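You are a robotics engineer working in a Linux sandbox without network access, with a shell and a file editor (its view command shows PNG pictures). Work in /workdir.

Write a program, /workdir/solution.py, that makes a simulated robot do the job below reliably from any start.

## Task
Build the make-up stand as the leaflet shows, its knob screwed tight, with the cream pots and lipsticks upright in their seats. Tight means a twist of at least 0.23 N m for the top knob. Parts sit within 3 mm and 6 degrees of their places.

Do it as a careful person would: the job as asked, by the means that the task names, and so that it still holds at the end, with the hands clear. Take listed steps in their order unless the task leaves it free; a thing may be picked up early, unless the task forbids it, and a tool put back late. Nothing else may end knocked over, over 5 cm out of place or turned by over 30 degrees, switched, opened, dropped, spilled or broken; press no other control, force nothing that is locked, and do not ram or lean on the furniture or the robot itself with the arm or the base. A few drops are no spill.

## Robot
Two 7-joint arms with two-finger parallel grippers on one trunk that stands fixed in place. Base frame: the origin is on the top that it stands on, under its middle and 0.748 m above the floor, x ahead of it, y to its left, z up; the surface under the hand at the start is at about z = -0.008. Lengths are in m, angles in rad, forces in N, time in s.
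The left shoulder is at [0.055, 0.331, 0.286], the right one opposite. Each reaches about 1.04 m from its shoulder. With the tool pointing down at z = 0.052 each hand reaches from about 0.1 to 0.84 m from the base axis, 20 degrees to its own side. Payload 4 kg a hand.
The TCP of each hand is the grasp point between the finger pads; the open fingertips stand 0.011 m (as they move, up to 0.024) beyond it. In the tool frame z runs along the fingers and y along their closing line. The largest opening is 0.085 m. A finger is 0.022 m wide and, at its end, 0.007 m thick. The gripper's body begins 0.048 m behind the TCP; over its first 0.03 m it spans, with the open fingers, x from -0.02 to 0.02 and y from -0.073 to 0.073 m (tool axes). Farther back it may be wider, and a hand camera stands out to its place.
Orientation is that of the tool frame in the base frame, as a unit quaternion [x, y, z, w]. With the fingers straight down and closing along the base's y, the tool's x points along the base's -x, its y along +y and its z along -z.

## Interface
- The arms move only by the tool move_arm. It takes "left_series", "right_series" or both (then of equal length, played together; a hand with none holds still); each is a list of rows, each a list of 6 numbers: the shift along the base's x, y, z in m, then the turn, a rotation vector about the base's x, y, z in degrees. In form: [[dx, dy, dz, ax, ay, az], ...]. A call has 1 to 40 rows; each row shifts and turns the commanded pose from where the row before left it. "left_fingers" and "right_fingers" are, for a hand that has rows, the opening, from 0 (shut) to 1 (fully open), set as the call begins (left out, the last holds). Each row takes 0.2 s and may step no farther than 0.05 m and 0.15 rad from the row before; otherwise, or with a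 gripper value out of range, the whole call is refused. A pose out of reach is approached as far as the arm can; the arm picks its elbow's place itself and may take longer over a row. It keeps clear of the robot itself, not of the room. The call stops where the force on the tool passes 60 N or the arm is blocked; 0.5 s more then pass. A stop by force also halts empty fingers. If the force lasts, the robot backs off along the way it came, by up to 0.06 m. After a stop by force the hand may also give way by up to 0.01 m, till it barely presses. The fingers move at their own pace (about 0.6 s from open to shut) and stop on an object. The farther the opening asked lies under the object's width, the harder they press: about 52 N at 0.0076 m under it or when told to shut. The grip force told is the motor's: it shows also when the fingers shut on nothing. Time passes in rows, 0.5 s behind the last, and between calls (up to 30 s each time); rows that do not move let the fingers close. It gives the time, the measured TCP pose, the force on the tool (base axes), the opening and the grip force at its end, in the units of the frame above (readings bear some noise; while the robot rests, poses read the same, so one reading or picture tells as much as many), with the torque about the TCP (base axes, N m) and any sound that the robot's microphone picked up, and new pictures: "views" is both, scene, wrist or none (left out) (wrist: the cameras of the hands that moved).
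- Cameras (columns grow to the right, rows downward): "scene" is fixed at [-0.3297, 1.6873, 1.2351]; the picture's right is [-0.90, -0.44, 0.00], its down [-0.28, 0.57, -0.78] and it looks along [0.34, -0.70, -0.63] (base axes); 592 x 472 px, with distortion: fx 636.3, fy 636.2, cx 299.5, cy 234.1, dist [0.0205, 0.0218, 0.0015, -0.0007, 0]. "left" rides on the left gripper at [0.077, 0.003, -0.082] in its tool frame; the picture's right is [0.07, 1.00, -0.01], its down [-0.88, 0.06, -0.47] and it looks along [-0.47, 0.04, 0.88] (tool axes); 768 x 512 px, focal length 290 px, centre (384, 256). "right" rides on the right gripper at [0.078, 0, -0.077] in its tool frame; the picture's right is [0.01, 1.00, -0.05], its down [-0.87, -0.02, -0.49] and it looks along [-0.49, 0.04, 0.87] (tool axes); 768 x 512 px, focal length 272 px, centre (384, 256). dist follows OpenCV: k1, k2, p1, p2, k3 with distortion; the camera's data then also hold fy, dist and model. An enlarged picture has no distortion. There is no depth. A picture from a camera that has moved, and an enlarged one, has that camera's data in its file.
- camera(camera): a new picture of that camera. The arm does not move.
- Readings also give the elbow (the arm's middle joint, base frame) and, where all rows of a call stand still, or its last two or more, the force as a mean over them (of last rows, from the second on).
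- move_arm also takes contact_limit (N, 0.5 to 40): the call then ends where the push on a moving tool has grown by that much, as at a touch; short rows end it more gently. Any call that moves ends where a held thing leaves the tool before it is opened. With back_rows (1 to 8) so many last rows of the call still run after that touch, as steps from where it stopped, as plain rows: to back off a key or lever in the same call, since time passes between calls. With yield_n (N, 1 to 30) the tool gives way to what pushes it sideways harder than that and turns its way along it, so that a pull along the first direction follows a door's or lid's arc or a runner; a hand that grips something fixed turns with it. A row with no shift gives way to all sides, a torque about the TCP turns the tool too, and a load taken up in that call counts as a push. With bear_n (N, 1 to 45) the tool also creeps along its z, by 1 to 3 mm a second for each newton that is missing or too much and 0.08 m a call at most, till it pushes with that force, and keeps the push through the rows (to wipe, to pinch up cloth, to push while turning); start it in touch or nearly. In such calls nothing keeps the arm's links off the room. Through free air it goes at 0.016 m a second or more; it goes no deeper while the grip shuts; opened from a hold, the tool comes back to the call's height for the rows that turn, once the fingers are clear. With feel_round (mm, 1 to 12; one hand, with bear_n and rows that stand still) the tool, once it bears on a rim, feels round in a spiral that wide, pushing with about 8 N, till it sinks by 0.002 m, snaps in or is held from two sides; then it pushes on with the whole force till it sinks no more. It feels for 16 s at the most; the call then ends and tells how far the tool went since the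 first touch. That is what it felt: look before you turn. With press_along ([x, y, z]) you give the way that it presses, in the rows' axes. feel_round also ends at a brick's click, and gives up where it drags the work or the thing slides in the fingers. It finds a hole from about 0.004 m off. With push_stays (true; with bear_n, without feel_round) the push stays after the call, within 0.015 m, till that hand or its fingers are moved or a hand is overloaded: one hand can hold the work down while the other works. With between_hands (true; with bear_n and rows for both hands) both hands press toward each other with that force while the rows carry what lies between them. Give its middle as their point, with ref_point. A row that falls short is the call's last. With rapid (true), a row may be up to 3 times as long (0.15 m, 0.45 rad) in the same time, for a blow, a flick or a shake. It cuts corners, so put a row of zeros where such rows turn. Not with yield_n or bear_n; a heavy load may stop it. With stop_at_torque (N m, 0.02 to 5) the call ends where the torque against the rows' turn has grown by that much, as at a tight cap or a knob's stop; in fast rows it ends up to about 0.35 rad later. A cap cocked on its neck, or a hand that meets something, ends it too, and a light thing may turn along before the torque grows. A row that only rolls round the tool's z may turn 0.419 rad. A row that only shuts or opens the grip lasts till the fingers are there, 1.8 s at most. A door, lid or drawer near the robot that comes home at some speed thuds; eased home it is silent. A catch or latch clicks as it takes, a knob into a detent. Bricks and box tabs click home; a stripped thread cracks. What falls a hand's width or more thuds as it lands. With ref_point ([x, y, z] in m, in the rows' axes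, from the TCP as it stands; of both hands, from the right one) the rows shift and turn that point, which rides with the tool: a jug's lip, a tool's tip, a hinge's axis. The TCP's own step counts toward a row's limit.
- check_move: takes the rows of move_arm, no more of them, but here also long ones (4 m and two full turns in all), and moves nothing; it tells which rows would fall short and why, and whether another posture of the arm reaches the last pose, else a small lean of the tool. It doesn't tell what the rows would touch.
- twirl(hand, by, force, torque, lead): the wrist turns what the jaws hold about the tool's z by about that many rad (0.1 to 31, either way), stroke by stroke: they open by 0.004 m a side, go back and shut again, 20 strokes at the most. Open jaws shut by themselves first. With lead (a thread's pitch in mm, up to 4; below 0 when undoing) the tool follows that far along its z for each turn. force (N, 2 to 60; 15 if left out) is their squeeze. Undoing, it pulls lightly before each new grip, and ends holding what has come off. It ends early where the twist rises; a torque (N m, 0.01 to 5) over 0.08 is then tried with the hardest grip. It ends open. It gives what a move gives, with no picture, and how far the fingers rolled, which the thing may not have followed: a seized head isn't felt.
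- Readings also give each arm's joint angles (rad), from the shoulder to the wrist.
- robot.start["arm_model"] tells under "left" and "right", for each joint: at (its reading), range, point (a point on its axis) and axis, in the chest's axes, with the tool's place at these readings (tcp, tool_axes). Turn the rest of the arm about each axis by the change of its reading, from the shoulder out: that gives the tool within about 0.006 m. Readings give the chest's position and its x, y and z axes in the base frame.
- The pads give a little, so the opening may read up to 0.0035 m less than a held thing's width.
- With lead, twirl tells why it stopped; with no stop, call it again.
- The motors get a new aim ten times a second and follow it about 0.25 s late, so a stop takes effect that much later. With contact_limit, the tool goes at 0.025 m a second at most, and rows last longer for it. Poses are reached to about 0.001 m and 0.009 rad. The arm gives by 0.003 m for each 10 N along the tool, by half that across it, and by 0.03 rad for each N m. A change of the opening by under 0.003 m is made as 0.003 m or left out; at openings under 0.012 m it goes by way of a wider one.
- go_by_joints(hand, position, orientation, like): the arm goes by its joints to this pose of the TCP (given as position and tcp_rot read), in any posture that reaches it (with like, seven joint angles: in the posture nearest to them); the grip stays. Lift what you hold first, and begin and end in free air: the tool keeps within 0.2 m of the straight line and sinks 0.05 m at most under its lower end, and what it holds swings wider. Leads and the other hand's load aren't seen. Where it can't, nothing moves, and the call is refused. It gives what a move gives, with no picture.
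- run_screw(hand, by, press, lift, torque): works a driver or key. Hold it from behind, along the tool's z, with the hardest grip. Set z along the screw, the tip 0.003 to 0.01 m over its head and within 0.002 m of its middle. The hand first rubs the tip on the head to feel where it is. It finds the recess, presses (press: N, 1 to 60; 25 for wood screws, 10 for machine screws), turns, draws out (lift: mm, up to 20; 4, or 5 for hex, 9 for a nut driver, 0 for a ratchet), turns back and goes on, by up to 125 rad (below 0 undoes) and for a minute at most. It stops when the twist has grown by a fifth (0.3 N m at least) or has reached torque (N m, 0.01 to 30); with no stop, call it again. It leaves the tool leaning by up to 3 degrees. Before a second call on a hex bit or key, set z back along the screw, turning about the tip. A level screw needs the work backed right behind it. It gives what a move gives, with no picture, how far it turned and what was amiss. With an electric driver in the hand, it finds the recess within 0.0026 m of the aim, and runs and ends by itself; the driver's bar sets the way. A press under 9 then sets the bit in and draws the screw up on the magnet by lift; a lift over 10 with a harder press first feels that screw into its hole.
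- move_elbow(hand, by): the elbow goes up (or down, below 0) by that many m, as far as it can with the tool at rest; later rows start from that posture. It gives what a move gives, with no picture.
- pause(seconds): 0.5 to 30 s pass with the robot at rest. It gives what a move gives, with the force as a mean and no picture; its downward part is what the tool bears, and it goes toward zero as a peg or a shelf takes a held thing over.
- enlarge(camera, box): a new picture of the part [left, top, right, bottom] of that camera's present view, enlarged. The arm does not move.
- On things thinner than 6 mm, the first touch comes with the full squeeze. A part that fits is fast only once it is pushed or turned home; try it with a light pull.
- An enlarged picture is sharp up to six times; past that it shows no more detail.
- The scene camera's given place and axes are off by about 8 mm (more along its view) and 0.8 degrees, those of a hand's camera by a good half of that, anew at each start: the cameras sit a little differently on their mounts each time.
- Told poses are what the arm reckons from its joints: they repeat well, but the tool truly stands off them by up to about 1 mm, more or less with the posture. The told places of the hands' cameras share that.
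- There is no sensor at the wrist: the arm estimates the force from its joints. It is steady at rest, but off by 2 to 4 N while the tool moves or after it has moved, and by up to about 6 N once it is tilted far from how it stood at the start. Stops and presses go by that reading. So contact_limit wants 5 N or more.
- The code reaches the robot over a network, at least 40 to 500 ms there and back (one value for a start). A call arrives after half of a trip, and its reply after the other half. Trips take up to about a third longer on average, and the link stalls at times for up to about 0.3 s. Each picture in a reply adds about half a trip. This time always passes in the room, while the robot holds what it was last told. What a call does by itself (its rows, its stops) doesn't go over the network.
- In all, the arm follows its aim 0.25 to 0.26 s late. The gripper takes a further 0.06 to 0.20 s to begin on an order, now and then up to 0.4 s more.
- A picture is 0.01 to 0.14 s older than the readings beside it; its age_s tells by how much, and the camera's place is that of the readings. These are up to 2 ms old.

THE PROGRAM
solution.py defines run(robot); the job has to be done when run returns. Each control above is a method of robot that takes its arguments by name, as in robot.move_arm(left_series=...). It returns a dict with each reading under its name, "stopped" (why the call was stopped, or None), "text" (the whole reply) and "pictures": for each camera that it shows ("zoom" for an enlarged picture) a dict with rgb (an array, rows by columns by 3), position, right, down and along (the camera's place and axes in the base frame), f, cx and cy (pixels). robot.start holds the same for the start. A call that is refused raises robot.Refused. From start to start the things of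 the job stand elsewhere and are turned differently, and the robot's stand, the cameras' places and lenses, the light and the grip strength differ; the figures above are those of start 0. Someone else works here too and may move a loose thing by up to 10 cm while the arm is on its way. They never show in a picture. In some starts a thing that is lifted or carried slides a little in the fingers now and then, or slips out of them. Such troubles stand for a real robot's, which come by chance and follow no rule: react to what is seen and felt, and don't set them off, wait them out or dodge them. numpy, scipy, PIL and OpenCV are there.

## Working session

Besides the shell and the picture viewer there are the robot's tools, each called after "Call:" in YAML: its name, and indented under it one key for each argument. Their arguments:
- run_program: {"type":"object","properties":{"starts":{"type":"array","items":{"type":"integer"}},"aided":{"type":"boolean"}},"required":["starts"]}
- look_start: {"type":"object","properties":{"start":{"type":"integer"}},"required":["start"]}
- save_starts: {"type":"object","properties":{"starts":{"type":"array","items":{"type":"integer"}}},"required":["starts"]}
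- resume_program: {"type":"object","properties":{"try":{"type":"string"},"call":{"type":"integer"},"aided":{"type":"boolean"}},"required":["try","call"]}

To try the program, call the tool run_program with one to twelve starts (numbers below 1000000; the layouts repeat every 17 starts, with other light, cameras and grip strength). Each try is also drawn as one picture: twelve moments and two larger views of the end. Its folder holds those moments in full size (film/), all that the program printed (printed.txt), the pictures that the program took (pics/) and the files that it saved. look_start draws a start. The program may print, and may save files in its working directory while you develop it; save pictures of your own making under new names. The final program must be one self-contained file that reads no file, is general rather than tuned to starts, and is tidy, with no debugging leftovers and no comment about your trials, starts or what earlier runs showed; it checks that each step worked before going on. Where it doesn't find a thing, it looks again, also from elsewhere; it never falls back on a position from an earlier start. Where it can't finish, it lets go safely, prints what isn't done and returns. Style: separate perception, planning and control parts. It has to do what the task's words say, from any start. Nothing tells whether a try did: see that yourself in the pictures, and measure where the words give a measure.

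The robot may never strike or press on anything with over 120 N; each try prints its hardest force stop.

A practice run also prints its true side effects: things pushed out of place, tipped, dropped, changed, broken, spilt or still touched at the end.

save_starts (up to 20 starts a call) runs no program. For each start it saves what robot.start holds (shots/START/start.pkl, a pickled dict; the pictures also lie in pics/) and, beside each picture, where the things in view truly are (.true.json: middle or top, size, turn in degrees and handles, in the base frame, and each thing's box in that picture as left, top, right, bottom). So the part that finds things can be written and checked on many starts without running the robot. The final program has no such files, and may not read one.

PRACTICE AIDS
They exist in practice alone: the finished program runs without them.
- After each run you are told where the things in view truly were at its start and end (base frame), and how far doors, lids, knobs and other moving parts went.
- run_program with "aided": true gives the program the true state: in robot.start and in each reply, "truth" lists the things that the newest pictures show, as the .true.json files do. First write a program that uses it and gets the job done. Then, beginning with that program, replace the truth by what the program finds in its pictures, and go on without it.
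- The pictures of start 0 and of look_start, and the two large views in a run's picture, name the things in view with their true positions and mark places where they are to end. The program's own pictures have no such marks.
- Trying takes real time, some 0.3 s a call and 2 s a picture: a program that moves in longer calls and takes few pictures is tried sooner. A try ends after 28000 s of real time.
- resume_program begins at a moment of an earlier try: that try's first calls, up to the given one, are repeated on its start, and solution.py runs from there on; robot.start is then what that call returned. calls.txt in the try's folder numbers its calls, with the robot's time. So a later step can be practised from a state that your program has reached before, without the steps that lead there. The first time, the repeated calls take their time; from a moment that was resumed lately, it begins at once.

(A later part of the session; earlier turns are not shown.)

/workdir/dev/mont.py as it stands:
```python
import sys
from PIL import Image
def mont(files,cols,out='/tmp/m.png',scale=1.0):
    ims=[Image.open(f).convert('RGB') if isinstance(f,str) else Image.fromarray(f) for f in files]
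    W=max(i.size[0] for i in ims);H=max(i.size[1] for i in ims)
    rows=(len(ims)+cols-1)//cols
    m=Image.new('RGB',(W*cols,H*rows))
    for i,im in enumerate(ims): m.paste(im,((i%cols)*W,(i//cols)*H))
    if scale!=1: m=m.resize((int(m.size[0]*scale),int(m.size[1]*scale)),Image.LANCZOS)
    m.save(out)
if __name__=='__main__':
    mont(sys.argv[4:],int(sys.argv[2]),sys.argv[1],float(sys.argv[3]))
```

```bash
cd /workdir; grep -v -e '^zoom' -e '^cam' -e '^right' -e '^chest' runs/003_start1/printed.txt | sed "s/'truth.*//" | cut -c1-600; head -12 runs/003_start1/calls.txt | cut -c1-200; python3 -c "
import json,pickle
for s in (0,17,34,1,18,16,33,50):
    d=pickle.load(open(f'shots/{s}/start.pkl','rb'))
    t=json.load(open(f'shots/{s}/pics/000_scene.true.json'))['things']
    print(s,d['left_position'],d['pictures']['scene']['position'],[k for k in d if 'head' in k],[(x['name'][:7],x['centre'],x['size'][0],x['yaw']) for x in t[:2]+t[4:5]+t[-1:]])
"
```

```text
/workdir/runs/003_start1 2
{'stopped': None, 'text': 'left hand would fall short: row 1 (row 1: joint 4 at its end (1 is at the shoulder); short by 0.081 m and 0.0 rad; no clear posture reaches the last pose from here; it does with the tool turned by [-0.367, 0.367, 0.0] rad about the base axes)', 'left hand would fall short': 'row 1 (row 1: joint 4 at its end (1 is at the shoulder); short by 0.081 m and 0.0 rad; no clear posture reaches the last pose from here; it does with the tool turned by [-0.367, 0.367, 0.0] rad about the base axes)', 
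{'stopped': None, 'text': 'every row is in reach', 'every row is in reach': '', 
{'stopped': None, 'text': "left hand would fall short: row 1 (row 1: the arm would meet the robot's body; short by 0.057 m and 0.0 rad; no clear posture reaches the last pose from here; it does with the tool turned by [-0.367, 0.367, 0.0] rad about the base axes)", 'left hand would fall short': "row 1 (row 1: the arm would meet the robot's body; short by 0.057 m and 0.0 rad; no clear posture reaches the last pose from here; it does with the tool turned by [-0.367, 0.367, 0.0] rad about the base axes)", 
{'stopped': None, 'text': 'left hand would fall short: row 1 (row 1: the arm would meet the other arm; short by 0.09 m and 0.0 rad; no clear posture reaches the last pose from here; it does with the tool turned by [-0.524, 0.0, 0.0] rad about the base axes)', 'left hand would fall short': 'row 1 (row 1: the arm would meet the other arm; short by 0.09 m and 0.0 rad; no clear posture reaches the last pose from here; it does with the tool turned by [-0.524, 0.0, 0.0] rad about the base axes)', 
{'stopped': None, 'text': 'every row is in reach', 'every row is in reach': '', 
5 t 1.8 real 0.72 err mm [-0.2  0.4 -0.4] mrad [-4.  2.  0.] [1.8, -1.8, -0.8] [0.18, 0.1, 0.02] [-0.325, 0.49, -0.611, 1.885, 0.356, 0.876, 2.681] None []
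time_s: 1.8
left_position: [0.4568, 0.2834, 0.1496]
left_tcp_rot: [0.0, 1.0, -0.002, -0.001]
left_wrist_force: [1.8, -1.8, -0.8]
left_moment: [0.18, 0.1, 0.02]
left_width: 0.0852
left_gripper_force: 0.1
left_joint angles: [-0.325, 0.49, -0.611, 1.885, 0.356, 0.876, 2.681]
left_elbow: [0.2431, 0.3992, 0.659]
left joints allow a turn about the tool's z of: [1.222, -6.283]
head pan, tilt: [-0.068, 1.127]
1 t 2.6 real 0.36 err mm [-0.2  0.3 -0.3] mrad [0. 0. 0.] [1.9, -2.2, -0.7] [0.19, 0.14, 0.0] [-0.321, 0.49, -0.609, 1.887, 0.358, 0.876, 2.677] None []
4 t 4.0 real 0.61 err mm [-0.2  0.2 -0.2] mrad [0. 0. 0.] [2.0, -1.9, -0.5] [0.17, 0.15, 0.01] [-0.321, 0.49, -0.609, 1.887, 0.358, 0.876, 2.677] None []
1 t 4.7 real 0.36 err mm [ 0.5  0.2 -0.4] mrad [0. 0. 0.] [2.3, -0.9, -0.1] [0.02, 0.09, 0.08] [-0.321, 0.492, -0.607, 1.883, 0.358, 0.878, 2.677] None []
1 t 5.5 real 0.35 err mm [ 0.   0.2 -0.2] mrad [0. 0. 0.] [2.1, -0.6, -0.2] [0.0, 0.08, 0.06] [-0.321, 0.49, -0.609, 1.883, 0.358, 0.878, 2.677] None []
1 t 6.2 real 0.61 err mm [ 0.  -0.1 -0.2] mrad [0. 0. 0.] [2.1, -0.3, -0.1] [-0.05, 0.09, 0.06] [-0.321, 0.49, -0.609, 1.883, 0.358, 0.878, 2.677] None []
1 t 7.0 real 0.39 err mm [-0.1  0.8 -0.3] mrad [0. 0. 0.] [2.9, -0.8, -1.2] [0.01, 0.21, 0.08] [-0.325, 0.49, -0.609, 1.885, 0.358, 0.878, 2.681] None []
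1 t 7.7 real 0.40 err mm [ 0.5  0.4 -0.2] mrad [0. 0. 0.] [2.8, -0.7, -1.4] [-0.02, 0.22, 0.05] [-0.321, 0.49, -0.609, 1.883, 0.358, 0.878, 2.677] None []
1 t 8.5 real 0.35 err mm [-0.1  0.3 -0.8] mrad [0. 2. 0.] [1.2, -0.4, 0.9] [0.0, 0.0, 0.09] [-0.312, 0.508, -0.599, 1.899, 0.374, 0.848, 2.663] None []
1 t 9.2 real 0.36 err mm [-0.1  0.2 -0.4] mrad [ 0.  0. -2.] [-1.0, 0.7, -0.2] [-0.04, -0.27, 0.15] [-0.304, 0.524, -0.588, 1.913, 0.389, 0.82, 2.649] None []
1 t 10.0 real 0.34 err mm [-0.1 -0.2 -0.1] mrad [0. 2. 0.] [1.4, -2.5, 0.3] [0.43, 0.3, 0.0] [-0.274, 0.578, -0.552, 1.946, 0.438, 0.74, 2.606] None []
2 t 10.9 real 0.47 err mm [0.4 0.2 0.2] mrad [-0. -2.  0.] [0.5, -1.2, -1.8] [0.18, -0.01, 0.1] [-0.328, 0.49, -0.62, 1.885, 0.365, 0.878, 2.67] None []
2 t 13.5 real 1.38 err mm [ 0.2  0.  -0.5] mrad [0. 2. 0.] [2.6, 0.6, 1.6] [0.05, 0.31, 0.09] [-0.279, 0.581, -0.56, 1.946, 0.447, 0.742, 2.599] None []
time_s: 13.5
left_position: [0.4572, 0.283, 0.0995]
left_tcp_rot: [0.0, 1.0, 0.0, -0.001]
left_wrist_force: [2.6, 0.6, 1.6]
left_moment: [0.05, 0.31, 0.09]
left_width: 0.0852
left_gripper_force: 0.0
left_joint angles: [-0.279, 0.581, -0.56, 1.946, 0.447, 0.742, 2.599]
left_elbow: [0.277, 0.3991, 0.6388]
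left joints allow a turn about the tool's z of: [1.047, -6.283]
head pan, tilt: [-0.068, 1.127]
3 t 14.7 real 0.51 err mm [ 0.4  0.2 -0.1] mrad [0. 0. 0.] [-0.1, -0.4, -0.5] [0.09, -0.2, 0.08] [-0.288, 0.562, -0.581, 1.772, 0.375, 0.922, 2.69] None []
5 t 16.4 real 0.71 err mm [ 0.01  0.1  -0.3 ] mrad [ 2.4 -0.7  1.5] [0.2, -0.2, -2.3] [0.04, -0.04, 0.03] [-0.152, 0.986, -0.524, 1.105, 0.326, 1.576, 2.815] None []
10 t 19.1 real 1.18 err mm [ 0.   -0.02 -0.6 ] mrad [ 0.7 -2.7  2.7] [2.6, -0.1, -0.4] [0.2, 0.12, -0.06] [-0.581, 0.998, -1.456, 1.81, 1.033, 1.347, 3.051] None []
6 t 20.9 real 0.78 err mm [0.   5.29 2.1 ] mrad [-43.2 -15.   54.6] [2.1, -0.1, 0.6] [0.06, 0.15, 0.41] [-0.133, 1.377, -1.686, 1.7, 1.347, 2.051, 3.061] None []
6 t 21.8 real 0.41 err mm [ -1.5  -78.02 -43.13] mrad [588.4   2.7  64.8] [2.4, -1.6, 1.7] [-0.04, 0.3, 0.16] [-0.194, 1.396, -1.759, 1.745, 1.354, 2.051, 3.058] None []
13 t 25.1 real 1.70 err mm [ -3.9 -84.1 -34.4] mrad [ 16.2 507.3  38.4] [-16.8, -4.5, 18.3] [-0.29, -2.88, -0.47] [-0.243, 1.372, -1.281, 1.187, 0.887, 1.716, 2.227] None []
9 t 27.7 real 1.19 err mm [ -0.9  -78.38 -43.3 ] mrad [-500.1  306.3   64.3] [1.4, -1.8, -2.6] [-0.04, 0.25, -0.19] [-0.738, 1.229, -1.319, 1.613, 0.625, 1.215, 1.428] None []
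6 t 29.6 real 0.88 err mm [ -1.6  -78.69 -43.5 ] mrad [-581.9   36.2   50.8] [0.4, -2.8, -0.1] [0.16, 0.06, -0.19] [-1.204, 1.524, -1.316, 1.808, 0.515, 0.923, 1.424] None []
4 t 31.6 real 1.53 err mm [ -1.4  -78.79 -43.5 ] mrad [-582.    35.6   48. ] [0.5, -2.8, 0.0] [0.17, 0.07, -0.2] [-1.204, 1.524, -1.316, 1.806, 0.515, 0.925, 1.424] None ['left']
0.0593 0.0
4 t 33.3 real 1.36 err mm [ -1.4  -78.79 -43.5 ] mrad [-582.    35.6   48. ] [0.4, -2.7, -0.1] [0.14, 0.07, -0.19] [-1.204, 1.524, -1.316, 1.806, 0.515, 0.925, 1.424] None ['left']
0.0343 0.0
4 t 34.9 real 1.38 err mm [ -1.4  -78.79 -43.5 ] mrad [-582.    35.6   48. ] [0.2, -2.8, -0.1] [0.15, 0.05, -0.17] [-1.204, 1.524, -1.316, 1.806, 0.515, 0.925, 1.424] None ['left']
0.0125 0.1
4 t 36.5 real 1.40 err mm [ -0.4  -78.99 -43.5 ] mrad [-582.    35.6   48. ] [-0.9, -2.6, -0.2] [0.09, -0.09, -0.05] [-1.201, 1.524, -1.316, 1.803, 0.515, 0.925, 1.424] None ['left']
0.0 53.1
time_s: 37.7
left_position: [0.4557, 0.29, 0.0755]
left_tcp_rot: [0.636, -0.598, 0.336, 0.353]
left_wrist_force: [0.7, -1.6, -1.3]
left_moment: [-0.09, 0.2, -0.14]
left_width: 0.0
left_gripper_force: 53.7
left_joint angles: [-1.218, 1.625, -1.433, 1.805, 0.668, 0.998, 1.283]
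left_elbow: [0.1951, 0.728, 0.2689]
head pan, tilt: [-0.068, 1.127]
1 0.1 s check_move
2 0.1 s check_move
3 0.2 s check_move
4 0.2 s check_move
5 0.3 s check_move
6 1.8 s move_arm
7 2.6 s move_arm
8 4.0 s move_arm
9 4.7 s move_arm
10 5.5 s move_arm
11 6.2 s move_arm
12 7.0 s move_arm
0 [0.0662, 0.8053, 0.281] [-0.3297  1.6873  1.2351] [] [('stand f', [0.258, 0.445, 0.075], 0.15, 0.0), ('large t', [0.441, 0.755, 0.007], 0.201, -90.0), ('long di', [0.217, 0.785, 0.018], 0.083, 39.0), ('lipstic', [0.129, 0.273, 0.028], 0.02, -145.0)]
17 [0.0669, 0.8052, 0.2644] [ 0.0532 -0.1107  0.968 ] [] [('stand f', [0.258, 0.445, 0.075], 0.15, 0.0), ('large t', [0.441, 0.755, 0.007], 0.201, -90.0), ('long di', [0.217, 0.785, 0.018], 0.083, 39.0), ('lipstic', [0.129, 0.273, 0.028], 0.02, -145.0)]
34 [0.0674, 0.805, 0.2489] [-0.2848  1.1932  1.1431] [] [('stand f', [0.258, 0.445, 0.075], 0.15, 0.0), ('large t', [0.442, 0.755, 0.007], 0.201, -90.0), ('long di', [0.217, 0.785, 0.018], 0.083, 39.0), ('lipstic', [0.129, 0.273, 0.028], 0.02, -145.0)]
1 [0.4385, 0.1366, 0.2768] [-0.0944 -0.0045  0.7948] ['head pan, tilt'] [('stand f', [0.324, -0.04, 0.089], 0.16, 172.0), ('large t', [0.457, 0.283, 0.015], 0.214, -98.0), ('long di', [0.28, 0.222, 0.027], 0.089, -4.0), ('lipstic', [0.163, -0.12, 0.038], 0.021, 126.0)]
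18 [0.4445, 0.1182, 0.3344] [-0.0048 -0.0664  1.0896] [] [('stand f', [0.324, -0.04, 0.089], 0.16, 172.0), ('large t', [0.457, 0.283, 0.015], 0.214, -98.0), ('long di', [0.28, 0.222, 0.027], 0.089, -4.0), ('lipstic', [0.163, -0.12, 0.038], 0.021, 126.0)]
16 [0.2063, 0.7812, 0.2937] [ 0.0215 -0.1583  0.8674] [] [('stand f', [0.333, 0.455, 0.075], 0.147, 88.0), ('large t', [0.508, 0.11, 0.008], 0.196, -89.0), ('long di', [0.382, 0.784, 0.019], 0.081, -35.0), ('lipstic', [0.088, 0.186, 0.028], 0.02, 11.0)]
33 [0.1679, 0.6627, 0.3327] [-0.0332 -0.0342  0.9334] [] [('stand f', [0.333, 0.455, 0.075], 0.147, 88.0), ('large t', [0.508, 0.11, 0.008], 0.196, -89.0), ('long di', [0.305, 0.238, 0.019], 0.081, -8.0), ('lipstic', [0.088, 0.186, 0.028], 0.02, 11.0)]
50 [0.2077, 0.781, 0.2907] [-0.0193  0.009   0.9645] [] [('stand f', [0.333, 0.455, 0.075], 0.147, 88.0), ('large t', [0.508, 0.11, 0.008], 0.196, -89.0), ('long di', [0.305, 0.238, 0.019], 0.081, -8.0), ('lipstic', [0.088, 0.186, 0.028], 0.02, 11.0)]
```

```bash
cd /workdir; ls runs/003_start1/pics | grep png | tr '\n' ' '; P=runs/003_start1/pics; python3 dev/mont.py /tmp/m0.png 2 1 $(ls $P/*zoom.png | head -4)
```

```text
000_left.png 000_right.png 000_scene.png 022_left.png 023_zoom.png 026_left.png 027_zoom.png 029_left.png 030_zoom.png 032_left.png 033_zoom.png 036_left.png 037_zoom.png 039_left.png 040_zoom.png 043_left.png 044_zoom.png 046_left.png 047_zoom.png 048_left.png 049_left.png 051_left.png 052_left.png 
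```

View /tmp/m0.png

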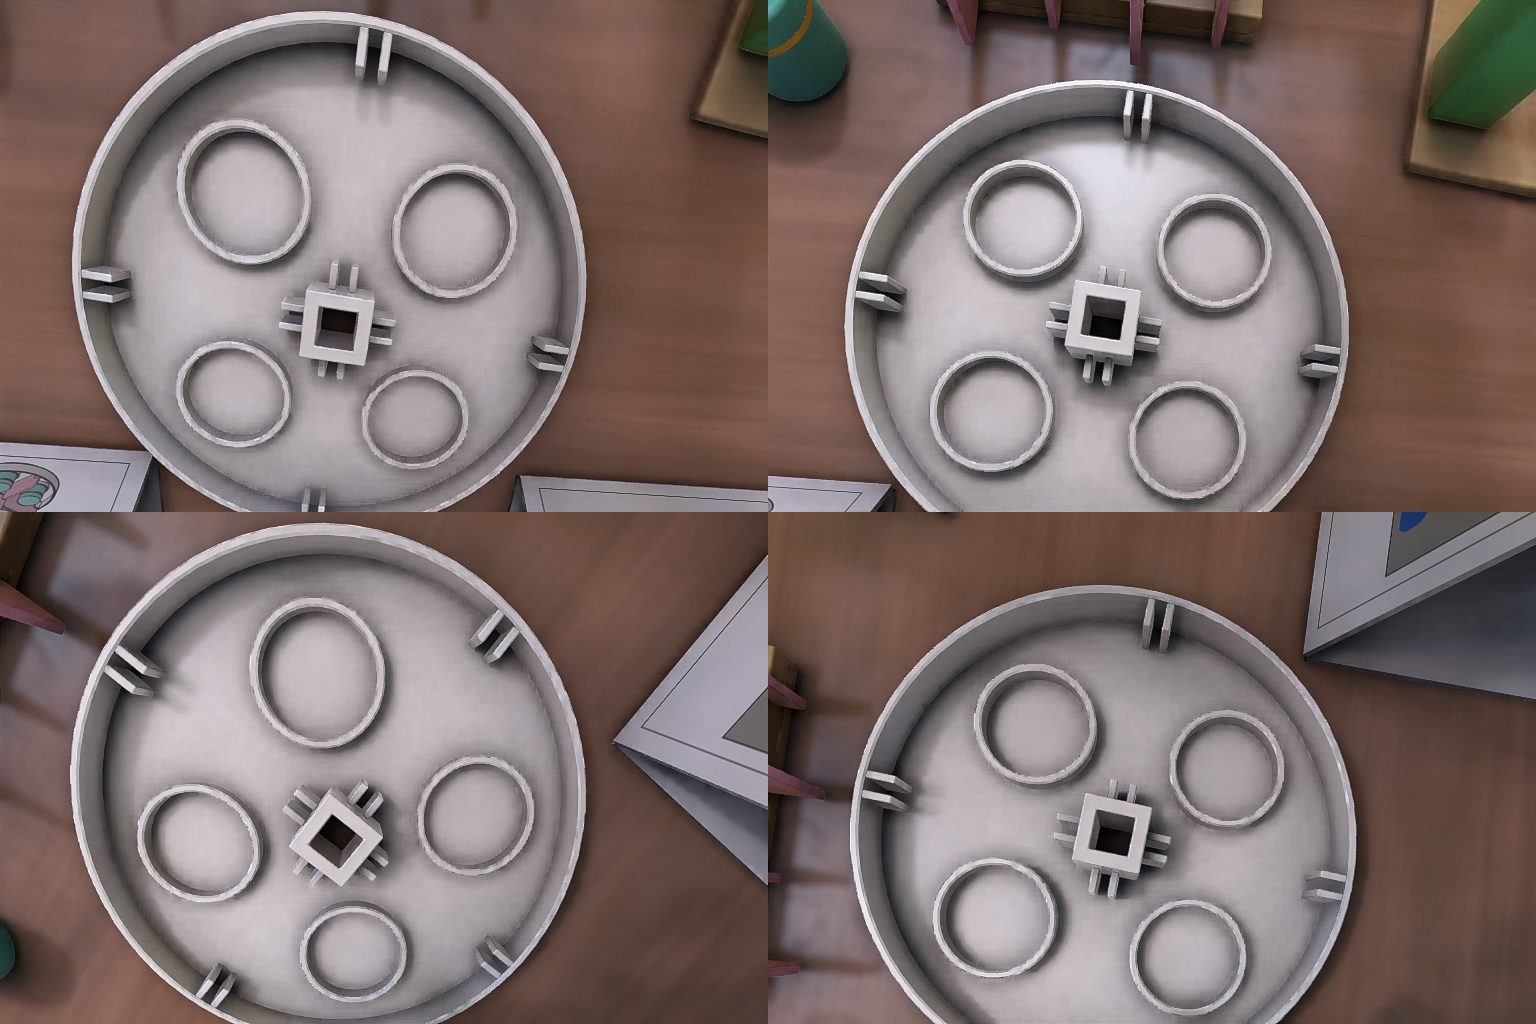

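```bash
cd /workdir; mkdir -p src; cat > src/a_geom.py <<'EOF'
"""Builds the make-up stand with a two-armed robot.

Parts of this file: geometry, the kit's shapes, perception, planning, control, and the job itself.
Lengths are in m and angles in rad. A pose is a 4 x 4 matrix.
"""
import itertools
import math

import cv2
import numpy as np
from scipy import ndimage
from scipy.spatial.transform import Rotation

# =====================================================================================
# Geometry
# =====================================================================================

MM = 1e-3
DEG = math.pi / 180
UP = np.array([0.0, 0.0, 1.0])


def rot(vector):
    """Rotation matrices of rotation vectors."""
    return Rotation.from_rotvec(vector).as_matrix()


def rotvec(matrix):
    return Rotation.from_matrix(matrix).as_rotvec()


def rot_x(angle):
    return rot([angle, 0, 0])


def rot_y(angle):
    return rot([0, angle, 0])


def rot_z(angle):
    return rot([0, 0, angle])


def pose(position=(0, 0, 0), axes=None):
    result = np.eye(4)
    result[:3, 3] = position
    if axes is not None:
        result[:3, :3] = axes
    return result


def upright(x, y, z, yaw=0.0):
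    return pose((x, y, z), rot_z(yaw))


def inverse(frame):
    return pose(-frame[:3, :3].T @ frame[:3, 3], frame[:3, :3].T)


def apply(frame, points):
    return np.asarray(points, float) @ frame[:3, :3].T + frame[:3, 3]


def shifted(frame, by):
    return pose(frame[:3, 3] + by, frame[:3, :3])


def raised(frame, by):
    return shifted(frame, by * UP)


def yaw_of(frame):
    return math.atan2(frame[1, 0], frame[0, 0])


def tilt_of(frame):
    return math.acos(np.clip(frame[2, 2], -1, 1))


def wrap(angle, period=2 * math.pi):
    return (angle + period / 2) % period - period / 2


def heading(angle):
    return np.array([math.cos(angle), math.sin(angle), 0.0])


def norm(vectors):
    return np.linalg.norm(vectors, axis=-1)


def unit(vectors):
    return vectors / np.maximum(norm(vectors), 1e-12)[..., None]


def gap(first, second):
    """Distance and angle between two poses."""
    return norm(first[:3, 3] - second[:3, 3]), norm(rotvec(first[:3, :3].T @ second[:3, :3]))


def tool_axes(yaw, lean=0.0):
    """Fingers down, with the camera's side towards yaw; the wrist leans to that side by lean."""
    return rot_z(yaw) @ rot_y(lean) @ np.diag([1.0, -1.0, -1.0])


EOF
cat > src/e_kin.py <<'EOF'
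# =====================================================================================
# Planning: kinematics
# =====================================================================================

class Kinematics:
    """Forward and inverse kinematics of one arm, for many postures at once."""

    def __init__(self, model, chest):
        self.at = np.array(model["at"])
        self.limits = np.array(model["range"])
        self.points = apply(chest, model["point"])
        self.axes = unit(np.array(model["axis"]) @ chest[:3, :3].T)
        self.tool = chest @ pose(model["tcp"], rot(rotvec(np.array(model["tool_axes"]).T)))
        tool, points, axes = (value[0] for value in self.forward(np.zeros((1, 7))))
        self.signs = np.sign(axes[:, 1] + axes[:, 2])
        self.shoulder = np.r_[points[0, :2], points[1, 2]]
        self.upper, self.lower, self.hand = np.diff([points[1, 2], points[3, 2], points[5, 2], tool[2, 3]])
        self.tool_at_zero = tool[:3, :3]

    def forward(self, joints):
        """Tool poses, and each joint's place and axis."""
        count = len(joints)
        frame = np.tile(np.eye(4), (count, 1, 1))
        points, axes = np.zeros((2, count, 7, 3))
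        for i in range(7):
            points[:, i] = frame[:, :3, :3] @ self.points[i] + frame[:, :3, 3]
            axes[:, i] = frame[:, :3, :3] @ self.axes[i]
            step = np.tile(np.eye(4), (count, 1, 1))
            step[:, :3, :3] = rot(np.outer(joints[:, i] - self.at[i], self.axes[i]))
            step[:, :3, 3] = self.points[i] - step[:, :3, :3] @ self.points[i]
            frame = frame @ step
        return frame @ self.tool, points, axes

    def follow(self, joints, targets, rounds=4):
        """The postures nearest to the given ones that reach the targets, and whether they do."""
        joints = np.array(joints, float)
        for remaining in range(rounds, -1, -1):
            tool, points, axes = self.forward(joints)
            error = np.c_[targets[:, :3, 3] - tool[:, :3, 3],
                          rotvec(targets[:, :3, :3] @ tool[:, :3, :3].transpose(0, 2, 1))]
            if not remaining:
                return joints, norm(error) < 2e-3
            columns = np.concatenate([np.cross(axes, tool[:, None, :3, 3] - points), axes], axis=2)
            gram = columns.transpose(0, 2, 1) @ columns + 1e-5 * np.eye(6)
            joints += np.clip((columns @ np.linalg.solve(gram, error[..., None]))[..., 0], -0.5, 0.5)

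    def solve(self, targets, swivel):
        """Postures for the targets with the elbow swung sideways from its highest place by swivel."""
        reach = targets[:, :3, 3] - self.hand * targets[:, :3, 2] - self.shoulder
        length = np.clip(norm(reach), 0.15, self.upper + self.lower - 0.005)
        along = unit(reach)
        side = unit(np.cross(UP, along))
        out = np.cross(along, side) * math.cos(swivel) + side * math.sin(swivel)
        ahead = (length ** 2 + self.upper ** 2 - self.lower ** 2) / (2 * length)
        elbow = along * ahead[:, None] + out * np.sqrt(np.maximum(self.upper ** 2 - ahead ** 2, 0))[:, None]
        hinge = unit(np.cross(elbow, along))
        upper, lower = unit(elbow), unit(along * length[:, None] - elbow)
        forearm = np.stack([np.cross(hinge, lower), hinge, lower], axis=2)
        shoulder = self._ball_joint(np.stack([np.cross(hinge, upper), hinge, upper], axis=2), 2)
        wrist = self._ball_joint(forearm.transpose(0, 2, 1) @ targets[:, :3, :3] @ self.tool_at_zero.T, 0)
        bend = np.arccos(np.clip((upper * lower).sum(1), -1, 1))
        joints, reached = self.follow(np.c_[shoulder, bend, wrist] * self.signs, targets)
        return wrap(joints), reached

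    @staticmethod
    def _ball_joint(axes, small):
        """Turns about z, y and z that give the axes, the one at index small within a quarter turn."""
        angles = np.c_[np.arctan2(axes[:, 1, 2], axes[:, 0, 2]), np.arccos(np.clip(axes[:, 2, 2], -1, 1)),
                       np.arctan2(axes[:, 2, 1], -axes[:, 2, 0])]
        other = wrap(angles * [1, -1, 1] + [math.pi, 0, math.pi])
        return np.where(np.abs(angles[:, [small]]) > math.pi / 2, other, angles)

    def margins(self, joints):
        """How far each joint is from the end of its range."""
        return np.minimum(joints - self.limits[:, 0], self.limits[:, 1] - joints)


EOF
cat > dev/t_kin.py <<'EOF'
exec(open('src/a_geom.py').read()); exec(open('src/e_kin.py').read())
import pickle,time
np.set_printoptions(precision=3,suppress=True,linewidth=200)
d=pickle.load(open('shots/1/start.pkl','rb'))
for h,sg in (('left',1),('right',-1)):
    k=Kinematics(d['arm_model'][h],pose(d['chest position'],np.array(d['chest axes']).T))
    print(k.signs,k.shoulder,k.upper,k.lower,k.hand,k.tool_at_zero)
    T=np.array([pose((x,sg*y,.45),tool_axes(yaw*DEG,-10*DEG)) for x,y,yaw in [(.33,.1,0),(.35,.4,0),(.3,.7,0),(.33,.1,180),(.35,.4,180)]])
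    for sw in (0,.3): print(k.solve(T,sw))
t=time.time(); k.solve(np.tile(T,(200,1,1)),0); print(time.time()-t)
k=Kinematics(d['arm_model']['left'],pose(d['chest position'],np.array(d['chest axes']).T))
print(k.forward(np.array([[-1.218, 1.625, -1.433, 1.805, 0.668, 0.998, 1.283]]))[0], Rotation.from_quat([0.636, -0.598, 0.336, 0.353]).as_matrix())
EOF
python3 dev/t_kin.py
```

```text
[-1.  1.  1.  1.  1.  1.  1.] [0.06  0.33  0.286] 0.42079765963286647 0.3143764530754114 0.309500039050715 [[-1.  0. -0.]
 [-0. -1.  0.]
 [-0.  0.  1.]]
(array([[ 0.815,  0.012,  0.002,  1.404,  0.126,  1.604, -0.801],
       [-0.289, -0.152,  0.003,  1.553, -0.049,  1.573,  0.288],
       [-1.107,  0.254,  0.001,  1.119, -0.157,  1.689,  1.083],
       [ 0.616,  0.211,  0.001,  1.176, -0.106,  1.896,  2.5  ],
       [-0.203,  0.096,  0.002,  1.314,  0.037,  1.902, -2.928]]), array([ True,  True,  True,  True,  True]))
(array([[ 2.421, -0.17 ,  1.389,  1.432,  0.317,  1.643, -0.988],
       [ 0.65 , -0.24 ,  0.677,  1.57 ,  0.145,  1.584,  0.041],
       [-1.557,  0.324, -0.712,  1.101,  0.075,  1.679,  0.896],
       [ 0.079,  0.293, -0.801,  1.156,  0.08 ,  1.892,  2.292],
       [-1.085,  0.237, -1.17 ,  1.289,  0.215,  1.928,  3.107]]), array([ True,  True,  True,  True,  True]))
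[ 1.  1. -1.  1. -1.  1. -1.] [ 0.06  -0.33   0.286] 0.4207381515600434 0.3143138834028104 0.30950018922113975 [[-1.  0. -0.]
 [-0. -1. -0.]
 [-0. -0.  1.]]
(array([[ 0.814,  0.011,  0.002,  1.405,  0.126,  1.604, -0.8  ],
       [-0.291, -0.152,  0.003,  1.553, -0.05 ,  1.573,  0.289],
       [-1.108,  0.255,  0.001,  1.118, -0.157,  1.689,  1.084],
       [ 0.615,  0.21 ,  0.001,  1.176, -0.106,  1.896,  2.501],
       [-0.204,  0.096,  0.002,  1.314,  0.037,  1.902, -2.927]]), array([ True,  True,  True,  True,  True]))
(array([[-1.105, -0.177, -1.606,  1.379, -0.092,  1.603, -0.524],
       [-1.235, -0.196, -0.696,  1.535, -0.215,  1.604,  0.515],
       [-0.632,  0.282,  0.715,  1.137, -0.357,  1.734,  1.254],
       [ 1.186,  0.242,  0.806,  1.197, -0.255,  1.93 ,  2.689],
       [ 0.773,  0.143,  1.183,  1.341, -0.066,  1.906, -2.742]]), array([ True,  True,  True,  True,  True]))
0.022774696350097656
[[[ 0.061 -0.998  0.006  0.456]
  [-0.523 -0.036 -0.851  0.29 ]
  [ 0.85   0.049 -0.525  0.075]
  [ 0.     0.     0.     1.   ]]] [[ 0.059 -0.998  0.005]
 [-0.524 -0.035 -0.851]
 [ 0.85   0.047 -0.525]]
```

```bash
cd /workdir; cat > dev/x_survey.py <<'EOF'
import time,pickle
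def run(robot):
    np.set_printoptions(precision=3,suppress=True,linewidth=200)
    d=robot.start
    kin={h:Kinematics(d['arm_model'][h],pose(d['chest position'],np.array(d['chest axes']).T)) for h in ('left','right')}
    up={h+'_series':[[0,0,(0.44-d[h+'_position'][2])/5,0,0,0]]*5 for h in kin}
    r=robot.move_arm(**up,left_fingers=.16,right_fingers=.16)
    pics=[]
    def go(h,T):
        q,ok=kin[h].solve(T[None],0); t=time.time()
        try: r=robot.go_by_joints(hand=h,position=list(T[:3,3]),orientation=list(Rotation.from_matrix(T[:3,:3]).as_quat()),like=list(q[0]))
        except robot.Refused as e:
            print('REFUSED',e); return
        M=pose(r[h+'_position'],Rotation.from_quat(r[h+'_tcp_rot']).as_matrix())
        print(h,r['time_s'],'%.2f'%(time.time()-t),(M-T)[:3,3]*1e3,rotvec(M[:3,:3]@T[:3,:3].T)*1e3,q[0],np.array(r[h+'_joint angles'])-q[0],r['stopped'])
    def look(h):
        pics.append((h,robot.camera(camera=h)['pictures'][h]))
        for box in ([0,0,450,300],[318,0,768,300]): pics.append((h,robot.enlarge(camera=h,box=box)['pictures']['zoom']))
    def P(h,x,y,yaw): return pose((x,y*(1 if h=='left' else -1),.46),tool_axes(yaw*DEG,-15*DEG))
    for h in kin: go(h,P(h,.28,.72,180))
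    for h in kin:
        for x,y,yaw in [(.38,.55,0),(.40,.2,0),(.33,.08,180),(.28,.72,180)]:
            go(h,P(h,x,y,yaw)); look(h)
EOF
cat src/a_geom.py src/e_kin.py dev/x_survey.py > solution.py
```

```text
(no output)
```

Call:
run_program:
  starts: [0]

```text
start 0: the program ran to its end; ended at 110 s after 35 calls; force stops 0; side effects: none; picture: runs/005_start0/film.png
truly, at the start (base frame, m): stand foot middle [0.258, 0.445, 0.075], turned 0.0 degrees; large tier middle [0.441, 0.755, 0.007], turned -90.0 degrees; small tier middle [0.427, 0.136, 0.007], turned -77.0 degrees; square sleeve middle [0.501, 0.382, 0.029], turned -155.0 degrees; long divider middle [0.217, 0.785, 0.018], turned 39.0 degrees; long divider middle [0.239, 0.757, 0.018], turned 39.0 degrees; long divider middle [0.262, 0.729, 0.018], turned 39.0 degrees; long divider middle [0.285, 0.701, 0.018], turned 39.0 degrees; short divider middle [0.214, 0.273, 0.014], turned 28.0 degrees; short divider middle [0.231, 0.241, 0.014], turned 28.0 degrees; short divider middle [0.247, 0.209, 0.014], turned 28.0 degrees; short divider middle [0.264, 0.177, 0.014], turned 28.0 degrees; cream pot middle [0.193, 0.078, 0.011], turned -130.0 degrees; lipstick middle [0.129, 0.453, 0.028], turned 154.0 degrees; cream pot middle [0.101, 0.532, 0.011], turned 108.0 degrees; lipstick middle [0.129, 0.273, 0.028], turned -145.0 degrees
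truly, at the end (base frame, m): stand foot middle [0.258, 0.445, 0.075], turned 0.0 degrees; large tier middle [0.441, 0.755, 0.007], turned -90.0 degrees; small tier middle [0.427, 0.136, 0.007], turned -77.0 degrees; square sleeve middle [0.501, 0.382, 0.029], turned -155.0 degrees; long divider middle [0.217, 0.785, 0.018], turned 39.0 degrees; long divider middle [0.239, 0.757, 0.018], turned 39.0 degrees; long divider middle [0.262, 0.729, 0.018], turned 39.0 degrees; long divider middle [0.285, 0.701, 0.018], turned 39.0 degrees; short divider middle [0.214, 0.273, 0.014], turned 28.0 degrees; short divider middle [0.231, 0.241, 0.014], turned 28.0 degrees; short divider middle [0.247, 0.209, 0.014], turned 28.0 degrees; short divider middle [0.264, 0.177, 0.014], turned 28.0 degrees; cream pot middle [0.193, 0.078, 0.011], turned -130.0 degrees; lipstick middle [0.129, 0.453, 0.028], turned 154.0 degrees; cream pot middle [0.101, 0.532, 0.011], turned 108.0 degrees; lipstick middle [0.129, 0.273, 0.028], turned -145.0 degrees
left 4.8 1.18 [0.  0.3 0.5] [ 1.982 -3.17  -0.261] [-0.917  0.479  0.     0.769  0.233  2.044 -2.133] [ 0.025 -0.004  0.059  0.002 -0.027 -0.005  0.018] None
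right 18.7 5.23 [-0.5 -0.3  0. ] [ 4.225 -1.188  1.46 ] [-0.918  0.479  0.001  0.769  0.233  2.044 -2.133] [ 0.035  0.001  0.085 -0.001 -0.039 -0.002  0.032] None
left 28.1 3.83 [-0.5 -0.1 -0.3] [-4.486  1.188  3.442] [-0.744  0.037  0.002  1.365 -0.177  1.545  0.733] [-0.076  0.005 -0.077 -0.004  0.002  0.003 -0.003] None
left 34.7 1.94 [-0.2  0.2  0.2] [-0.261 -5.022  1.983] [ 0.462 -0.046  0.002  1.447  0.115  1.504 -0.454] [-0.125 -0.001 -0.119  0.002 -0.003 -0.005  0.005] None
left 46.2 3.72 [0.4 0.  0. ] [2.244 3.039 1.722] [ 0.618  0.3    0.001  1.043 -0.166  2.008  2.47 ] [-0.051  0.005 -0.08  -0.006  0.018  0.003 -0.021] None
left 62.5 5.27 [ 0.  -0.5  0.2] [-0.    -1.188  0.   ] [-0.917  0.479  0.     0.769  0.233  2.044 -2.133] [ 0.032 -0.003  0.073  0.002 -0.032 -0.004  0.021] None
right 73.7 3.47 [ 0.   0.2 -0.4] [ 0.522  5.153 -3.965] [-0.745  0.037  0.002  1.366 -0.177  1.545  0.734] [-0.068  0.005 -0.077 -0.006  0.008  0.003 -0.011] None
right 80.2 2.05 [-0.1  0.   0.1] [3.964 1.188 0.522] [ 0.461 -0.046  0.003  1.448  0.115  1.505 -0.453] [-0.096  0.001 -0.087 -0.003 -0.01  -0.002  0.01 ] None
right 91.8 4.03 [ 0.2 -0.3 -0.6] [ 1.199 -3.17  -6.208] [ 0.617  0.299  0.001  1.045 -0.166  2.008  2.47 ] [-0.029 -0.002 -0.045  0.004  0.011 -0.008 -0.014] None
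right 108.2 6.46 [ 0.2  0.7 -0.2] [0.261 3.039 1.983] [-0.918  0.479  0.001  0.769  0.233  2.044 -2.133] [ 0.023 -0.001  0.041  0.002 -0.015 -0.002  0.012] None
```

```bash
cd /workdir; P=runs/005_start0/pics; python3 dev/mont.py /tmp/m0.png 3 0.8 $(ls $P/*left.png $P/*right.png | grep -v 000_ | head -7 | sed '5d')
```

```text
(no output)
```

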